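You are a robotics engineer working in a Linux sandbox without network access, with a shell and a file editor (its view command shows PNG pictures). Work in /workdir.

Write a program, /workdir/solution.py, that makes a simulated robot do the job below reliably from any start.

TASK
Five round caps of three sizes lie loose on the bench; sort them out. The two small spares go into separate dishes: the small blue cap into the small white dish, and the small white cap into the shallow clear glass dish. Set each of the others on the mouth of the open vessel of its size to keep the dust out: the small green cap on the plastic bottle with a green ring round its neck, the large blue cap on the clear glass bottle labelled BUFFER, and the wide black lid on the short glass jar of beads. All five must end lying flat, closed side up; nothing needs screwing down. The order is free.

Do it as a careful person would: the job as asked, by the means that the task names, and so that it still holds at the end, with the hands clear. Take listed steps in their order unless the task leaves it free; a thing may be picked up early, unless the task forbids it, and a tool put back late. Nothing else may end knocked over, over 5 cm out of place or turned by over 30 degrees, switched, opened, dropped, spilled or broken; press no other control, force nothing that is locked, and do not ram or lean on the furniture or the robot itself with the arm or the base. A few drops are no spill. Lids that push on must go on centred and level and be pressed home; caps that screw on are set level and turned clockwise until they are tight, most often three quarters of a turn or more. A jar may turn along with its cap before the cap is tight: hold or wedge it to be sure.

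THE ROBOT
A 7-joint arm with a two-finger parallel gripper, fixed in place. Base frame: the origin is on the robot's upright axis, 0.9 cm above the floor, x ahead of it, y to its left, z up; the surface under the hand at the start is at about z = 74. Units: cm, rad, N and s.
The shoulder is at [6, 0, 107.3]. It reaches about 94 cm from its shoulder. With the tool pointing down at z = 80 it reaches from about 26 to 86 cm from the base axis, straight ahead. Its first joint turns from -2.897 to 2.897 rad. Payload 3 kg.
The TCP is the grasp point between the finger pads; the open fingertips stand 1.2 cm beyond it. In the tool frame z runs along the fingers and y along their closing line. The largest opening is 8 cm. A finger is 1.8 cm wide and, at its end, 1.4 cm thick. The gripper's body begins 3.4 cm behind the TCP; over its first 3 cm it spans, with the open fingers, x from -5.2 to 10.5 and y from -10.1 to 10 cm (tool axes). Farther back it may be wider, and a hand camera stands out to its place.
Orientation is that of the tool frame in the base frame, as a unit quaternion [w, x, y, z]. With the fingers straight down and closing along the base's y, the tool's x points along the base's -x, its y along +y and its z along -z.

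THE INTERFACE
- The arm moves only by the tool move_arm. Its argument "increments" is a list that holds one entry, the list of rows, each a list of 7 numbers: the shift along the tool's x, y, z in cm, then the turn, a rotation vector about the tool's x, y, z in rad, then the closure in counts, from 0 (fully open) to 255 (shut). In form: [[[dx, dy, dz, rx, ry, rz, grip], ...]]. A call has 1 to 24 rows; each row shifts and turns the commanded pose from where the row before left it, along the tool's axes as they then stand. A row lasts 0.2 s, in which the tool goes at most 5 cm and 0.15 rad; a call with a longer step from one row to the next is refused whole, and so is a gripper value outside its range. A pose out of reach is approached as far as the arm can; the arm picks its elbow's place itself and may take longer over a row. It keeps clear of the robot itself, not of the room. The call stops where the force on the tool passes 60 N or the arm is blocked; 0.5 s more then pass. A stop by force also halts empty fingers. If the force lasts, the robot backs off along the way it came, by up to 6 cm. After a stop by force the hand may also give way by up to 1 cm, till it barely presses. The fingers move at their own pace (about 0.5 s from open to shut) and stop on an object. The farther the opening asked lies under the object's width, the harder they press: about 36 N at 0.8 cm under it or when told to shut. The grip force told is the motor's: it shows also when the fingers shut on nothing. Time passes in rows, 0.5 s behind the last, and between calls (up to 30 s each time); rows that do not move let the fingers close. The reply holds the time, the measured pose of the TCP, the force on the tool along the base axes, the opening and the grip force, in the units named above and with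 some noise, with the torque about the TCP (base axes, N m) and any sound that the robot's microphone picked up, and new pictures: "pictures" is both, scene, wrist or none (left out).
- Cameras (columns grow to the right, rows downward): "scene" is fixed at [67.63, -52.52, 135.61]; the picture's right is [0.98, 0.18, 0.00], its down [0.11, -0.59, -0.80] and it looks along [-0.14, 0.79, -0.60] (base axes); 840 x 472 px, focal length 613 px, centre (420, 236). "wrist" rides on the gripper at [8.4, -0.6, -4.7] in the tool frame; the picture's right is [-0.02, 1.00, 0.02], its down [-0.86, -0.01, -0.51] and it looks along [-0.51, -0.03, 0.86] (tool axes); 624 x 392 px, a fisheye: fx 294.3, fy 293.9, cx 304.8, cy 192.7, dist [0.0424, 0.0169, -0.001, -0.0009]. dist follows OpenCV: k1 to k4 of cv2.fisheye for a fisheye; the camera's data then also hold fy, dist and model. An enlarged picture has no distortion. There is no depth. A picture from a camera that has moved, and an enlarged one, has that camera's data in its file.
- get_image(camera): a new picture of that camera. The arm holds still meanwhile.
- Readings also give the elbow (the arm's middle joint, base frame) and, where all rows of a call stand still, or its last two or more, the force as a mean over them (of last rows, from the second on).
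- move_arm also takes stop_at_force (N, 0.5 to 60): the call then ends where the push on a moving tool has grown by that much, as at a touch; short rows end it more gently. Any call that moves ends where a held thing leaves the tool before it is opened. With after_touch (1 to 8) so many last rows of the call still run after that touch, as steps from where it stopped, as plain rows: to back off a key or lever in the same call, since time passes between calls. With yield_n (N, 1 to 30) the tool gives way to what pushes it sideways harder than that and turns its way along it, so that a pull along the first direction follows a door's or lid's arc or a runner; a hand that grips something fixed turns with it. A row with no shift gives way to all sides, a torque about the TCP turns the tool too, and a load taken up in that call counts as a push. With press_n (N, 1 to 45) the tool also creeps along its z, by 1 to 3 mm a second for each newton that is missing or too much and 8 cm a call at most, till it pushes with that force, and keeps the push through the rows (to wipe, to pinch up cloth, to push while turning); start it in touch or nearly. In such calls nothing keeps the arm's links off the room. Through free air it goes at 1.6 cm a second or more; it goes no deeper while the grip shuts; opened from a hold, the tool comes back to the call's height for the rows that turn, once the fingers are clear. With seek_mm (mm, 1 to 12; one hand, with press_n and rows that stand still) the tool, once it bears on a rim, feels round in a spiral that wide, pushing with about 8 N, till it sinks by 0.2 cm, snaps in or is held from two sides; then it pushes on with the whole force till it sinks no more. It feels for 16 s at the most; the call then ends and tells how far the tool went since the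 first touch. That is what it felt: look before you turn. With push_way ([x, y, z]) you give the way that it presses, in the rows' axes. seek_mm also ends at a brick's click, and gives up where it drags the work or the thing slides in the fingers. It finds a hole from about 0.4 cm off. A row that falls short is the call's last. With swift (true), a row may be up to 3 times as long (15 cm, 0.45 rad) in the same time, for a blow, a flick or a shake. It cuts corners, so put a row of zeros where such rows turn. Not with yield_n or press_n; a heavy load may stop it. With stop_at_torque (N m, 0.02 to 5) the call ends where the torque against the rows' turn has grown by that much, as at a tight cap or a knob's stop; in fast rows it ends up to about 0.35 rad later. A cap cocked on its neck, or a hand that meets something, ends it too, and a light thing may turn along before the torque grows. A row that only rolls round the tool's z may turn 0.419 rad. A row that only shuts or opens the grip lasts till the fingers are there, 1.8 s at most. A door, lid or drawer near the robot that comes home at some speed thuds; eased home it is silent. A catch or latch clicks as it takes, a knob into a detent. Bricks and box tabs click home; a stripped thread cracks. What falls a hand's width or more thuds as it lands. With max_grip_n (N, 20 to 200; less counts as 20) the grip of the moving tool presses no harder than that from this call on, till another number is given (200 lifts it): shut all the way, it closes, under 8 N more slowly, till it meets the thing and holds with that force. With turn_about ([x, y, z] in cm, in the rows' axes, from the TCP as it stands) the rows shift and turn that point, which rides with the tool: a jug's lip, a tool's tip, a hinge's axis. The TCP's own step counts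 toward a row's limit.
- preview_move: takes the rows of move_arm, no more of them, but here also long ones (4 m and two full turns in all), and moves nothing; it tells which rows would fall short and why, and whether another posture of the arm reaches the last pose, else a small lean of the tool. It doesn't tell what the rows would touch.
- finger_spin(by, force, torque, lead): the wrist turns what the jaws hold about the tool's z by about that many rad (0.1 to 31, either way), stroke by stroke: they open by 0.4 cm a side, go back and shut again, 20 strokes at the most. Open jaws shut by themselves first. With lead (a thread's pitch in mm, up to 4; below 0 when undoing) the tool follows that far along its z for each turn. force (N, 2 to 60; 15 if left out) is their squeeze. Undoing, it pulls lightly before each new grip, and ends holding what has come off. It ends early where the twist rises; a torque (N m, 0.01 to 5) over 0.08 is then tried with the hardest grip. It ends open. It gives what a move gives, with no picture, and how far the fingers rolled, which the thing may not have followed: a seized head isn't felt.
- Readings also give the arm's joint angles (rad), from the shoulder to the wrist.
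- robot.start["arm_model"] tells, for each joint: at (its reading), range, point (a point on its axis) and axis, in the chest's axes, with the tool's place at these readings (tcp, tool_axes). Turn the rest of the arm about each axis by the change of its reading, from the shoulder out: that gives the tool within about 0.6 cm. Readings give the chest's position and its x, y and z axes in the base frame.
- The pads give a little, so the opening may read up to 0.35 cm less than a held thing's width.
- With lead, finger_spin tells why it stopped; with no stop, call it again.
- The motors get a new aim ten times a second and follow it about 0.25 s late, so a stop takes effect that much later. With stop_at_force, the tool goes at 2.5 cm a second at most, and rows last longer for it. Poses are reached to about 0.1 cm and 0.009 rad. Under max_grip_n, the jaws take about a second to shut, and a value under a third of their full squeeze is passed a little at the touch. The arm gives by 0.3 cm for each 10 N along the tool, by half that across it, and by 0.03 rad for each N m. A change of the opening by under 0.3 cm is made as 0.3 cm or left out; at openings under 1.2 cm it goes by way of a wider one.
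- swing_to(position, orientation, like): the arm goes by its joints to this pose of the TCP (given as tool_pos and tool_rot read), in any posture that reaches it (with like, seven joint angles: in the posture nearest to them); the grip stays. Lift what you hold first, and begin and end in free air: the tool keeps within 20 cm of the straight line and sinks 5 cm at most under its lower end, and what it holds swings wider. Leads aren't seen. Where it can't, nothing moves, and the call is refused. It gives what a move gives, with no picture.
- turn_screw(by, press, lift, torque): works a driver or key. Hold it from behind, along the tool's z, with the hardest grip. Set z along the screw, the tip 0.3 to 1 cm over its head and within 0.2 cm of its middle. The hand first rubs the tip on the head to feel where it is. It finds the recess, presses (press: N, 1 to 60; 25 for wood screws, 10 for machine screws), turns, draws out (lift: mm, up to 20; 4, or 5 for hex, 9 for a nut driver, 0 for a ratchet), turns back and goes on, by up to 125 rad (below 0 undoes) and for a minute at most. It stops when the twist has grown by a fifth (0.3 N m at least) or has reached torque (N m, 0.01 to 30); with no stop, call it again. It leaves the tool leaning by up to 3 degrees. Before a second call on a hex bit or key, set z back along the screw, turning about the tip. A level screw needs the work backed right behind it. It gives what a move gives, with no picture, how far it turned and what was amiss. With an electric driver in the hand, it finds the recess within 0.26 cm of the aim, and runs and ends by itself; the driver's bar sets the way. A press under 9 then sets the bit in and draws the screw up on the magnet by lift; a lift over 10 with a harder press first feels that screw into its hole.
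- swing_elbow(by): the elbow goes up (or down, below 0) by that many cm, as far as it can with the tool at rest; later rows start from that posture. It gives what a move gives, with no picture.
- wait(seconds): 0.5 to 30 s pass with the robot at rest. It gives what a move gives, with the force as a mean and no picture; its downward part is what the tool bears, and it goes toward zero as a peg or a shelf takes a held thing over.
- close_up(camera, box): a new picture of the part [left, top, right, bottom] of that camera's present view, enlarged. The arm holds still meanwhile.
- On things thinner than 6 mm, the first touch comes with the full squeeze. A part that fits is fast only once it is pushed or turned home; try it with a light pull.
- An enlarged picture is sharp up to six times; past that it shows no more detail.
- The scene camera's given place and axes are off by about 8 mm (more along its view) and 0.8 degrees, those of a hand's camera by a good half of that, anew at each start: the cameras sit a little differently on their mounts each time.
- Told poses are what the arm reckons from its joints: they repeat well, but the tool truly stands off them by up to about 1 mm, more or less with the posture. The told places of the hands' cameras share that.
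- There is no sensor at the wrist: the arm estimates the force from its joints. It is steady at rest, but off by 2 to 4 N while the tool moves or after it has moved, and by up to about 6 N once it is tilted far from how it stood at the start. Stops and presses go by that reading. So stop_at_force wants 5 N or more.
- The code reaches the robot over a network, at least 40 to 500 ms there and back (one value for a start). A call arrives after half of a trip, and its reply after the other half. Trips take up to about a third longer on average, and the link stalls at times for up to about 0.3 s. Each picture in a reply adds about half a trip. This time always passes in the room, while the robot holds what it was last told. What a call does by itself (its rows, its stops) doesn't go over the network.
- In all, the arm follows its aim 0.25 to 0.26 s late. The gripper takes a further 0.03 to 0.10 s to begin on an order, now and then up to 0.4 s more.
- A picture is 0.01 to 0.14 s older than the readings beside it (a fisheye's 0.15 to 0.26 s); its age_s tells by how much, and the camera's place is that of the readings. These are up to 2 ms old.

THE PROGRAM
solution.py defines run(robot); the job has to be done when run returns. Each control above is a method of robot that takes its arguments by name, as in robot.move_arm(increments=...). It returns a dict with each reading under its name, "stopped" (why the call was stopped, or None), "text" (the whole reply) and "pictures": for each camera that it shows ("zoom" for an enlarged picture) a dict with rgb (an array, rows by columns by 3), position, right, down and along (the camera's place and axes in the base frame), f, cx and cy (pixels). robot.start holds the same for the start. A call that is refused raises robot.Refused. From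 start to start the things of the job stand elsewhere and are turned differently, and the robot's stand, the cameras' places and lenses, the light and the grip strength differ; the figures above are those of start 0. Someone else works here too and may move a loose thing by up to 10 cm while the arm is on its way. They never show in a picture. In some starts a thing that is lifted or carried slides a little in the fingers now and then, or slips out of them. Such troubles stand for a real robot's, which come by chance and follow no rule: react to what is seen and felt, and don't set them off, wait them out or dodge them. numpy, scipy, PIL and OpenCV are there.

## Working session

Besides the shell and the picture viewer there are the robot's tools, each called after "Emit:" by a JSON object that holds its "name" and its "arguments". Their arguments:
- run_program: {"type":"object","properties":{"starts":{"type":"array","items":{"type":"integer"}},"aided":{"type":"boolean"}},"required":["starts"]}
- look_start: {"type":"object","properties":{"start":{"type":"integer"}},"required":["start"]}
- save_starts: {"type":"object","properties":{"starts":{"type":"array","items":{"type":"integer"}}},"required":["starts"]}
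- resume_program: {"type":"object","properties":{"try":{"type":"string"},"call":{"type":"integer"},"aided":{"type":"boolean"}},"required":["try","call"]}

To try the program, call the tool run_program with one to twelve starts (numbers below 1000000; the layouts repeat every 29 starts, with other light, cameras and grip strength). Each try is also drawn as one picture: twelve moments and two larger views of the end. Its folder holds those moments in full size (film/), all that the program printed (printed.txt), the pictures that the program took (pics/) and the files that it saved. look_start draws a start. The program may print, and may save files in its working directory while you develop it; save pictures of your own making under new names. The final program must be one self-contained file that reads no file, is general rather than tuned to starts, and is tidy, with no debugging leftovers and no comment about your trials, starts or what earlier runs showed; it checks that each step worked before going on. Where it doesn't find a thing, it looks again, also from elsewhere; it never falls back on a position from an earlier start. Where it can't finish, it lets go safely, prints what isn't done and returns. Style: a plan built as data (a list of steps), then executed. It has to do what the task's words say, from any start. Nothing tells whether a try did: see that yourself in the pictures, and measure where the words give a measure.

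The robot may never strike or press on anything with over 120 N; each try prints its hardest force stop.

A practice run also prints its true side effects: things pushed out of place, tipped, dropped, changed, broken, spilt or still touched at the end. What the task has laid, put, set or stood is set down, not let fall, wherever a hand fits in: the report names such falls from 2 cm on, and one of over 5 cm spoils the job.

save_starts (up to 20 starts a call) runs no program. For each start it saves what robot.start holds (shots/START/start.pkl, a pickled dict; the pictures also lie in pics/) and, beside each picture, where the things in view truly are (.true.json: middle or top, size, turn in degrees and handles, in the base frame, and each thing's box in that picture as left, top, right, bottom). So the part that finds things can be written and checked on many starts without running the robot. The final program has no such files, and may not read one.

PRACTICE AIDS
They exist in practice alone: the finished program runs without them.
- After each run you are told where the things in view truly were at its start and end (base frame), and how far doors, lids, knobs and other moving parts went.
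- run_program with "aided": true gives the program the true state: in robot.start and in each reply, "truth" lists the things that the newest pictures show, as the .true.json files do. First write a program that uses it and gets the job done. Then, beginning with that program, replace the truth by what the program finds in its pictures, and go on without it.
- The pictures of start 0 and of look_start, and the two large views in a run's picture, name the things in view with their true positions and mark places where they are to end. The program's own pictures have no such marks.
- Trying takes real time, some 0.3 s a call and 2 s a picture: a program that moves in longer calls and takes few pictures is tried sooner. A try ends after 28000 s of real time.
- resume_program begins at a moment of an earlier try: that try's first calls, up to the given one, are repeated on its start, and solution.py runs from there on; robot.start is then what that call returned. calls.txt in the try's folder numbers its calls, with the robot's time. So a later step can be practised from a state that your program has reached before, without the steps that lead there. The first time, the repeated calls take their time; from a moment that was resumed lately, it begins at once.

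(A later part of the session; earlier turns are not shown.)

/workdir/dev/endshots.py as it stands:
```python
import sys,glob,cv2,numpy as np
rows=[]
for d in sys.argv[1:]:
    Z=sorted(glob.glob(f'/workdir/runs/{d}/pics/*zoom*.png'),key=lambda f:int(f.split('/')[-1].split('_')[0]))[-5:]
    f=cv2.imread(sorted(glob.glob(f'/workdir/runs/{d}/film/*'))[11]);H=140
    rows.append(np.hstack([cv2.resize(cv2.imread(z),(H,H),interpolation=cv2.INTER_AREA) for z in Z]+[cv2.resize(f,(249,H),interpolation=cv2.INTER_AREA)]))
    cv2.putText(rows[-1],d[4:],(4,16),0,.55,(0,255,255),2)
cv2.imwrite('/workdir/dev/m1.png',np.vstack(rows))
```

View /workdir/dev/m1.png

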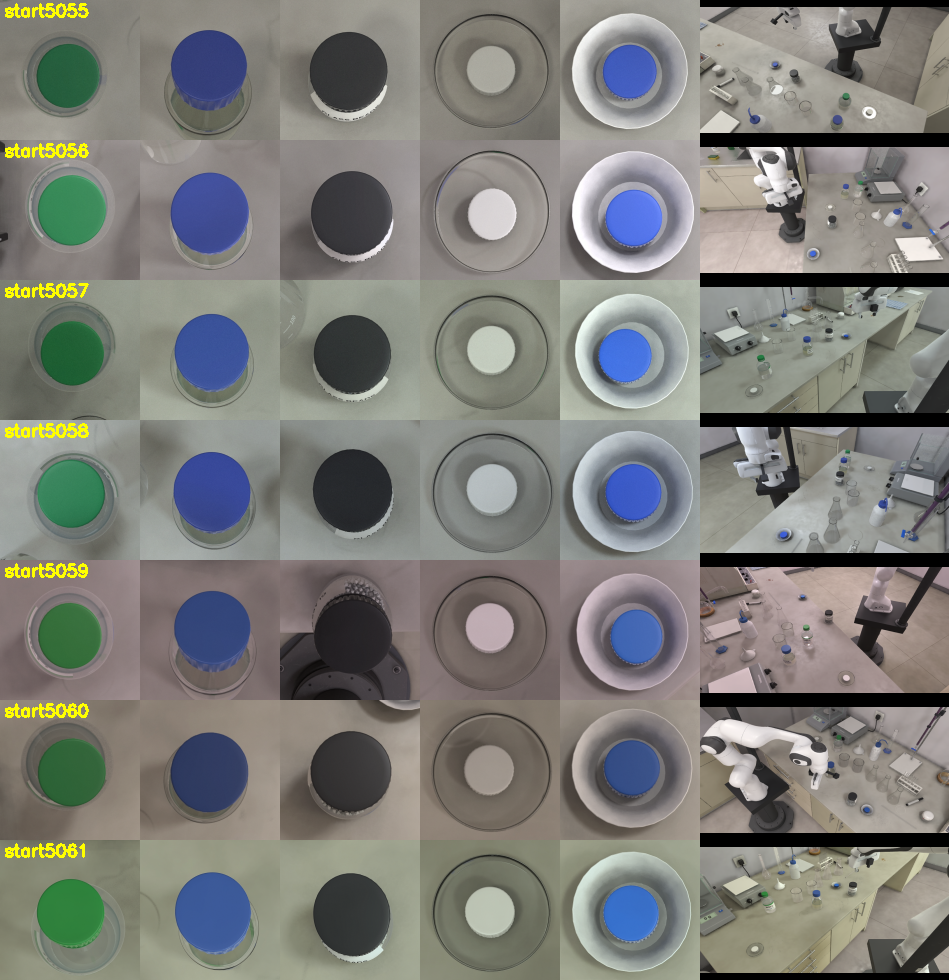

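Emit:
{"name": "run_program", "arguments": {"starts": [5091,5063,5064,5065,5066,5067,5068]}}

```text
start 5091: the program ran to its end; ended at 891 s after 714 calls; force stops 0; side effects: none; picture: runs/049_start5091/film.png
truly, at the start (base frame, cm): bottle cap middle [60.4, -4.3, 74.8], turned -59.0 degrees; weighing dish middle [61.5, -30.1, 75.1], turned -137.0 degrees; bottle cap middle [63.1, 27.3, 74.8], turned -115.0 degrees; petri dish middle [52.1, 47.0, 74.7], turned 99.0 degrees; bottle cap middle [56.3, 24.0, 74.8], turned -112.0 degrees; sample bottle middle [83.1, 45.1, 81.4], turned -78.0 degrees; cap middle [63.8, 14.6, 75.3], turned -64.0 degrees; lab bottle middle [73.0, 32.4, 80.4], turned 162.0 degrees; jar lid middle [66.2, 6.3, 74.7], turned -109.0 degrees; bead jar middle [75.0, 5.6, 78.4], turned -170.0 degrees
truly, at the end (base frame, cm): bottle cap middle [61.4, -30.1, 75.2], turned -120.0 degrees; weighing dish middle [61.5, -30.1, 75.1], turned -137.0 degrees; bottle cap middle [52.1, 46.9, 75.2], turned -85.0 degrees; petri dish middle [52.1, 47.0, 74.7], turned 99.0 degrees; bottle cap middle [83.1, 45.1, 88.6], turned -76.0 degrees; sample bottle middle [83.1, 45.1, 81.4], turned -77.0 degrees; cap middle [72.9, 32.4, 86.4], turned -56.0 degrees; lab bottle middle [72.9, 32.4, 80.4], turned 162.0 degrees; jar lid middle [75.2, 5.6, 82.6], turned -48.0 degrees; bead jar middle [75.2, 5.6, 78.4], turned -170.0 degrees
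truly, parts that move: top bench drawer slides from 0 (shut) to 441 (open) mm: 0 at the start, 0 to 0 on the way, 0 at the end; stirrer plate heat dial turns from 270 (shut) to 0 (open) degrees: 270 at the start, 270 to 270 on the way, 270 at the end; stirrer plate stir dial turns from 0 (shut) to 180 (open) degrees: 0 at the start, 0 to 0 on the way, 0 at the end; left glassware cupboard door turns from 0 (shut) to 108 (open) degrees: 0 at the start, 0 to 0 on the way, 0 at the end; second bench drawer slides from 0 (shut) to 441 (open) mm: 0 at the start, 0 to 0 on the way, 0 at the end; third bench drawer slides from 0 (shut) to 441 (open) mm: 0 at the start, 0 to 0 on the way, 0 at the end; lab balance tare button slides from 0 (shut) to 2 (open) mm: -0 at the start, -0 to -0 on the way, -0 at the end; lab balance side door slides from 0 (shut) to 100 (open) mm: 0 at the start, 0 to 0 on the way, 0 at the end
Step 'put small blue cap' failed: stopped in row 5: the held thing left the tool; the commanded pose is now the measured one
Step 'put small blue cap' failed: stopped in row 9: the held thing left the tool; the commanded pose is now the measured one
All five caps are sorted.

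start 5063: the program ran to its end; ended at 468 s after 321 calls; force stops 0; side effects: none; picture: runs/049_start5063/film.png
truly, at the start (base frame, cm): bottle cap middle [48.0, 29.0, 86.3], turned -46.0 degrees; weighing dish middle [67.1, 12.8, 86.7], turned 128.0 degrees; bottle cap middle [24.3, 62.7, 86.3], turned 14.0 degrees; petri dish middle [1.0, 88.5, 86.2], turned 177.0 degrees; bottle cap middle [31.6, 55.9, 86.3], turned -18.0 degrees; sample bottle middle [9.5, 57.8, 94.0], turned 50.0 degrees; cap middle [31.2, 44.3, 86.9], turned -2.0 degrees; lab bottle middle [55.6, 39.6, 92.8], turned 93.0 degrees; jar lid middle [40.7, 35.3, 86.3], turned 2.0 degrees; bead jar middle [58.4, 23.5, 90.5], turned 41.0 degrees; lab beaker middle [48.3, 70.2, 91.0], turned 77.0 degrees; lab beaker middle [57.3, 55.4, 91.0], turned -1.0 degrees
truly, at the end (base frame, cm): bottle cap middle [67.1, 12.8, 86.8], turned -76.0 degrees; weighing dish middle [67.1, 12.8, 86.7], turned 128.0 degrees; bottle cap middle [1.0, 88.5, 86.8], turned -92.0 degrees; petri dish middle [1.0, 88.5, 86.2], turned 177.0 degrees; bottle cap middle [9.5, 57.7, 102.3], turned 3.0 degrees; sample bottle middle [9.5, 57.7, 94.0], turned 49.0 degrees; cap middle [55.6, 39.6, 99.8], turned -22.0 degrees; lab bottle middle [55.6, 39.6, 92.8], turned 93.0 degrees; jar lid middle [58.4, 23.5, 95.4], turned -22.0 degrees; bead jar middle [58.4, 23.5, 90.5], turned 41.0 degrees
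truly, parts that move: top bench drawer slides from 0 (shut) to 511 (open) mm: 0 at the start, 0 to 0 on the way, 0 at the end; stirrer plate stir dial turns from 0 (shut) to 180 (open) degrees: 0 at the start, 0 to 0 on the way, 0 at the end; left glassware cupboard door turns from 0 (shut) to 108 (open) degrees: 0 at the start, 0 to 0 on the way, 0 at the end; right glassware cupboard door turns from 0 (shut) to 108 (open) degrees: 0 at the start, 0 to 0 on the way, 0 at the end; second bench drawer slides from 0 (shut) to 511 (open) mm: 0 at the start, 0 to 0 on the way, 0 at the end; stirrer plate heat dial turns from 270 (shut) to 0 (open) degrees: 270 at the start, 270 to 270 on the way, 270 at the end; lab balance tare button slides from 0 (shut) to 2 (open) mm: -0 at the start, -0 to -0 on the way, -0 at the end
All five caps are sorted.

start 5064: the program ran to its end; ended at 421 s after 315 calls; force stops 0; side effects: none; picture: runs/049_start5064/film.png
truly, at the start (base frame, cm): bottle cap middle [57.8, 22.6, 85.2], turned -36.0 degrees; weighing dish middle [72.3, 14.5, 85.6], turned -38.0 degrees; bottle cap middle [27.3, 48.8, 85.2], turned 13.0 degrees; petri dish middle [13.9, 61.7, 85.1], turned 40.0 degrees; bottle cap middle [36.3, 47.6, 85.2], turned -86.0 degrees; sample bottle middle [37.1, 71.3, 92.6], turned 141.0 degrees; cap middle [37.3, 37.3, 85.7], turned -28.0 degrees; lab bottle middle [47.7, 46.4, 91.5], turned 155.0 degrees; jar lid middle [45.5, 35.5, 85.1], turned -35.0 degrees; bead jar middle [56.9, 37.0, 89.2], turned -5.0 degrees
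truly, at the end (base frame, cm): bottle cap middle [72.2, 14.4, 85.6], turned -48.0 degrees; weighing dish middle [72.3, 14.5, 85.6], turned -38.0 degrees; bottle cap middle [13.9, 61.7, 85.6], turned 11.0 degrees; petri dish middle [13.9, 61.7, 85.1], turned 40.0 degrees; bottle cap middle [37.0, 71.2, 100.7], turned -76.0 degrees; sample bottle middle [37.0, 71.2, 92.6], turned 141.0 degrees; cap middle [47.7, 46.5, 98.3], turned -31.0 degrees; lab bottle middle [47.7, 46.5, 91.5], turned 155.0 degrees; jar lid middle [57.0, 37.0, 94.0], turned -86.0 degrees; bead jar middle [57.0, 37.0, 89.2], turned -5.0 degrees
truly, parts that move: stirrer plate heat dial turns from 270 (shut) to 0 (open) degrees: 270 at the start, 270 to 270 on the way, 270 at the end; stirrer plate stir dial turns from 0 (shut) to 180 (open) degrees: 0 at the start, 0 to 0 on the way, 0 at the end; dial turns from 0 (shut) to 355 (open) degrees: 0 at the start, 0 to 0 on the way, 0 at the end; lab balance tare button slides from 0 (shut) to 2 (open) mm: -0 at the start, -0 to -0 on the way, -0 at the end
All five caps are sorted.

start 5065: the program ran to its end; ended at 722 s after 543 calls; force stops 0; side effects: none; picture: runs/049_start5065/film.png
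truly, at the start (base frame, cm): bottle cap middle [55.4, 25.5, 84.9], turned -52.0 degrees; weighing dish middle [73.5, 5.9, 85.3], turned 127.0 degrees; bottle cap middle [25.4, 63.3, 84.9], turned -70.0 degrees; petri dish middle [25.1, 81.5, 84.8], turned -57.0 degrees; bottle cap middle [34.7, 55.9, 84.9], turned -27.0 degrees; sample bottle middle [14.6, 64.7, 92.4], turned -72.0 degrees; cap middle [31.3, 44.8, 85.5], turned -22.0 degrees; lab bottle middle [45.0, 74.8, 91.2], turned 166.0 degrees; jar lid middle [44.6, 41.9, 84.9], turned 8.0 degrees; bead jar middle [51.6, 50.9, 89.0], turned -33.0 degrees
truly, at the end (base frame, cm): bottle cap middle [73.2, 5.2, 85.4], turned -73.0 degrees; weighing dish middle [73.4, 5.8, 85.3], turned 127.0 degrees; bottle cap middle [25.2, 81.5, 85.4], turned -70.0 degrees; petri dish middle [25.1, 81.5, 84.8], turned -57.0 degrees; bottle cap middle [14.6, 64.8, 100.5], turned -6.0 degrees; sample bottle middle [14.6, 64.8, 92.4], turned -72.0 degrees; cap middle [45.1, 74.8, 98.1], turned 146.0 degrees; lab bottle middle [45.1, 74.8, 91.2], turned 166.0 degrees; jar lid middle [51.6, 50.9, 93.8], turned 26.0 degrees; bead jar middle [51.6, 50.9, 89.0], turned -33.0 degrees
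truly, parts that move: stirrer plate stir dial turns from 0 (shut) to 180 (open) degrees: 0 at the start, 0 to 0 on the way, 0 at the end; stirrer plate heat dial turns from 270 (shut) to 0 (open) degrees: 270 at the start, 270 to 270 on the way, 270 at the end; dial turns from 0 (shut) to 355 (open) degrees: 0 at the start, 0 to 0 on the way, 0 at the end; lab balance tare button slides from 0 (shut) to 2 (open) mm: -0 at the start, -0 to -0 on the way, -0 at the end; top bench drawer slides from 0 (shut) to 499 (open) mm: 0 at the start, 0 to 0 on the way, 0 at the end
Step 'put small white cap' failed: the cap sits askew in the fingers
All five caps are sorted.

start 5066: the program ran to its end; ended at 509 s after 317 calls; force stops 0; side effects: none; picture: runs/049_start5066/film.png
truly, at the start (base frame, cm): bottle cap middle [52.8, 35.7, 75.6], turned -45.0 degrees; weighing dish middle [75.7, 17.8, 75.9], turned 42.0 degrees; bottle cap middle [21.8, 56.7, 75.6], turned -102.0 degrees; petri dish middle [16.5, 74.6, 75.5], turned -84.0 degrees; bottle cap middle [32.8, 48.9, 75.6], turned -94.0 degrees; sample bottle middle [37.5, 78.8, 82.2], turned -103.0 degrees; cap middle [44.4, 44.7, 76.0], turned -66.0 degrees; lab bottle middle [38.3, 58.4, 81.1], turned 127.0 degrees; jar lid middle [38.9, 39.6, 75.5], turned -45.0 degrees; bead jar middle [60.7, 37.7, 79.1], turned -36.0 degrees
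truly, at the end (base frame, cm): bottle cap middle [75.6, 17.9, 76.0], turned -68.0 degrees; weighing dish middle [75.7, 17.8, 75.9], turned 42.0 degrees; bottle cap middle [16.5, 74.7, 76.0], turned -87.0 degrees; petri dish middle [16.5, 74.7, 75.5], turned -84.0 degrees; bottle cap middle [37.5, 79.0, 89.3], turned -65.0 degrees; sample bottle middle [37.5, 79.0, 82.2], turned -102.0 degrees; cap middle [38.3, 58.4, 87.2], turned -54.0 degrees; lab bottle middle [38.3, 58.4, 81.1], turned 127.0 degrees; jar lid middle [60.7, 37.8, 83.4], turned -54.0 degrees; bead jar middle [60.7, 37.8, 79.2], turned -36.0 degrees; conical flask middle [69.2, 43.1, 82.1], turned -31.0 degrees
truly, parts that move: top bench drawer slides from 0 (shut) to 440 (open) mm: 0 at the start, 0 to 0 on the way, 0 at the end; stirrer plate stir dial turns from 0 (shut) to 180 (open) degrees: 0 at the start, 0 to 0 on the way, 0 at the end; stirrer plate heat dial turns from 270 (shut) to 0 (open) degrees: 270 at the start, 270 to 270 on the way, 270 at the end; dial turns from 0 (shut) to 355 (open) degrees: 0 at the start, 0 to 0 on the way, 0 at the end; lab balance tare button slides from 0 (shut) to 2 (open) mm: -0 at the start, -0 to -0 on the way, -0 at the end; lab balance side door slides from 0 (shut) to 100 (open) mm: 0 at the start, 0 to 0 on the way, 0 at the end
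All five caps are sorted.

start 5067: the program ran to its end; ended at 481 s after 318 calls; force stops 0; side effects: none; picture: runs/049_start5067/film.png
truly, at the start (base frame, cm): bottle cap middle [56.3, 29.9, 74.7], turned -93.0 degrees; weighing dish middle [64.2, 5.9, 75.0], turned -136.0 degrees; bottle cap middle [28.1, 53.6, 74.7], turned -20.0 degrees; petri dish middle [9.5, 79.8, 74.6], turned -36.0 degrees; bottle cap middle [38.7, 53.0, 74.7], turned -71.0 degrees; sample bottle middle [32.2, 75.9, 81.2], turned 36.0 degrees; cap middle [37.9, 38.3, 75.1], turned -86.0 degrees; lab bottle middle [48.5, 55.0, 80.2], turned -76.0 degrees; jar lid middle [46.7, 42.9, 74.6], turned -10.0 degrees; bead jar middle [64.8, 28.6, 78.2], turned 113.0 degrees
truly, at the end (base frame, cm): bottle cap middle [64.2, 5.9, 75.0], turned -117.0 degrees; weighing dish middle [64.2, 5.9, 75.0], turned -136.0 degrees; bottle cap middle [9.5, 79.8, 75.0], turned 27.0 degrees; petri dish middle [9.5, 79.8, 74.6], turned -36.0 degrees; bottle cap middle [32.2, 75.9, 88.4], turned -44.0 degrees; sample bottle middle [32.2, 75.9, 81.2], turned 36.0 degrees; cap middle [48.5, 54.9, 86.2], turned -83.0 degrees; lab bottle middle [48.5, 54.9, 80.2], turned -75.0 degrees; jar lid middle [64.8, 28.7, 82.4], turned -32.0 degrees; bead jar middle [64.8, 28.7, 78.2], turned 113.0 degrees; stirring rod middle [84.3, 13.1, 74.2], turned -49.0 degrees; conical flask middle [84.7, 25.2, 80.9], turned -72.0 degrees
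truly, parts that move: top bench drawer slides from 0 (shut) to 438 (open) mm: 0 at the start, 0 to 0 on the way, 0 at the end; stirrer plate heat dial turns from 270 (shut) to 0 (open) degrees: 270 at the start, 270 to 270 on the way, 270 at the end; stirrer plate stir dial turns from 0 (shut) to 180 (open) degrees: 0 at the start, 0 to 0 on the way, 0 at the end; dial turns from 0 (shut) to 355 (open) degrees: 0 at the start, 0 to 0 on the way, 0 at the end; lab balance tare button slides from 0 (shut) to 2 (open) mm: -0 at the start, -0 to -0 on the way, -0 at the end; lab balance side door slides from 0 (shut) to 100 (open) mm: 0 at the start, 0 to 0 on the way, 0 at the end
All five caps are sorted.

start 5068: the program ran to its end; ended at 475 s after 317 calls; force stops 0; side effects: none; picture: runs/049_start5068/film.png
truly, at the start (base frame, cm): bottle cap middle [48.0, 28.4, 77.0], turned -65.0 degrees; weighing dish middle [62.9, 17.6, 77.3], turned -72.0 degrees; bottle cap middle [18.1, 57.9, 77.0], turned -55.0 degrees; petri dish middle [6.2, 70.8, 76.9], turned -144.0 degrees; bottle cap middle [27.0, 54.3, 77.0], turned -11.0 degrees; sample bottle middle [23.5, 77.8, 83.7], turned -138.0 degrees; cap middle [33.8, 42.7, 77.4], turned -59.0 degrees; lab bottle middle [44.8, 75.1, 82.7], turned -168.0 degrees; jar lid middle [49.3, 38.2, 76.9], turned -45.0 degrees; bead jar middle [54.9, 50.4, 80.6], turned 61.0 degrees
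truly, at the end (base frame, cm): bottle cap middle [62.8, 17.5, 77.3], turned -77.0 degrees; weighing dish middle [62.9, 17.6, 77.3], turned -72.0 degrees; bottle cap middle [6.3, 70.8, 77.3], turned -43.0 degrees; petri dish middle [6.2, 70.8, 76.9], turned -144.0 degrees; bottle cap middle [23.4, 77.8, 91.1], turned -4.0 degrees; sample bottle middle [23.4, 77.8, 83.7], turned -139.0 degrees; cap middle [44.8, 75.0, 88.9], turned -178.0 degrees; lab bottle middle [44.8, 75.0, 82.7], turned -168.0 degrees; jar lid middle [54.9, 50.4, 85.0], turned -84.0 degrees; bead jar middle [54.9, 50.4, 80.6], turned 61.0 degrees; conical flask middle [66.0, 41.9, 82.8], turned -84.0 degrees
truly, parts that move: top bench drawer slides from 0 (shut) to 452 (open) mm: 0 at the start, 0 to 0 on the way, 0 at the end; stirrer plate heat dial turns from 270 (shut) to 0 (open) degrees: 270 at the start, 270 to 270 on the way, 270 at the end; stirrer plate stir dial turns from 0 (shut) to 180 (open) degrees: 0 at the start, 0 to 0 on the way, 0 at the end; dial turns from 0 (shut) to 355 (open) degrees: 0 at the start, 0 to 0 on the way, 0 at the end; lab balance tare button slides from 0 (shut) to 2 (open) mm: -0 at the start, -0 to -0 on the way, -0 at the end; lab balance side door slides from 0 (shut) to 103 (open) mm: 0 at the start, 0 to 0 on the way, 0 at the end
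All five caps are sorted.
```

```bash
cd /workdir && cmp solution.py dev/old/solution_v9.py; python3 dev/endshots.py $(ls runs | grep ^049_); grep -nE "pickle|truth|open\(" solution.py
```

```text
(no output)
```

View /workdir/dev/m1.png

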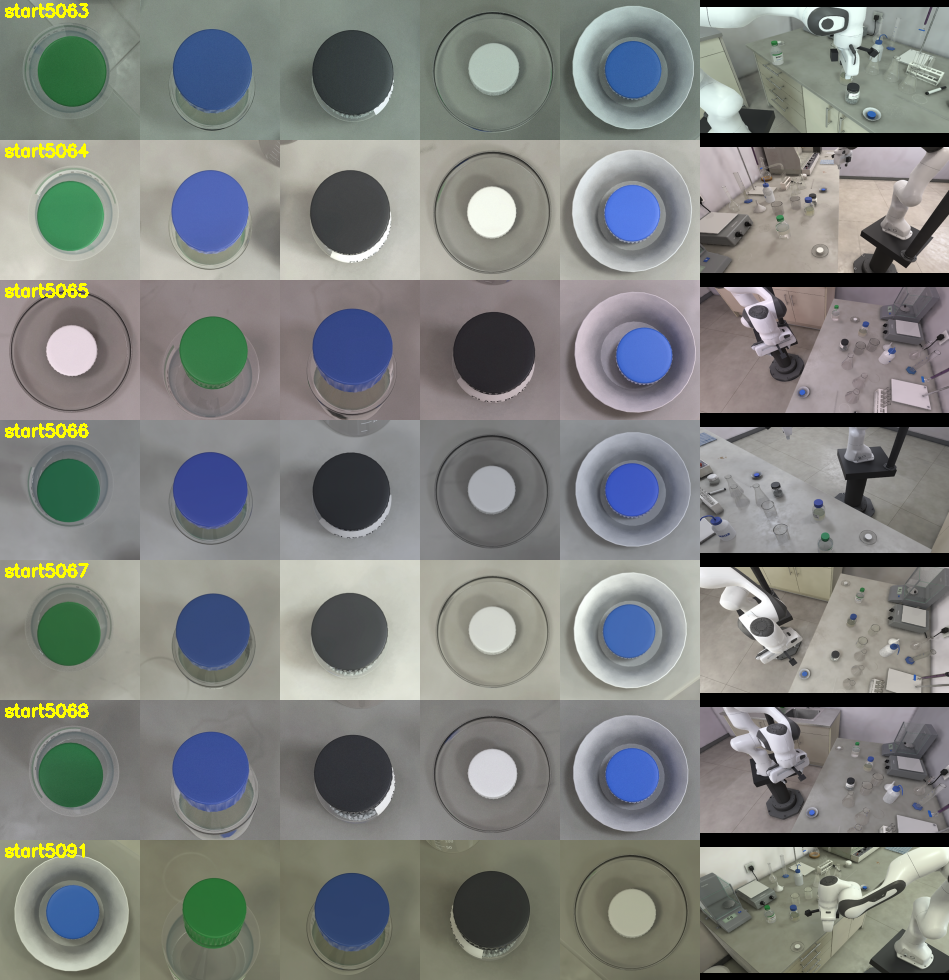

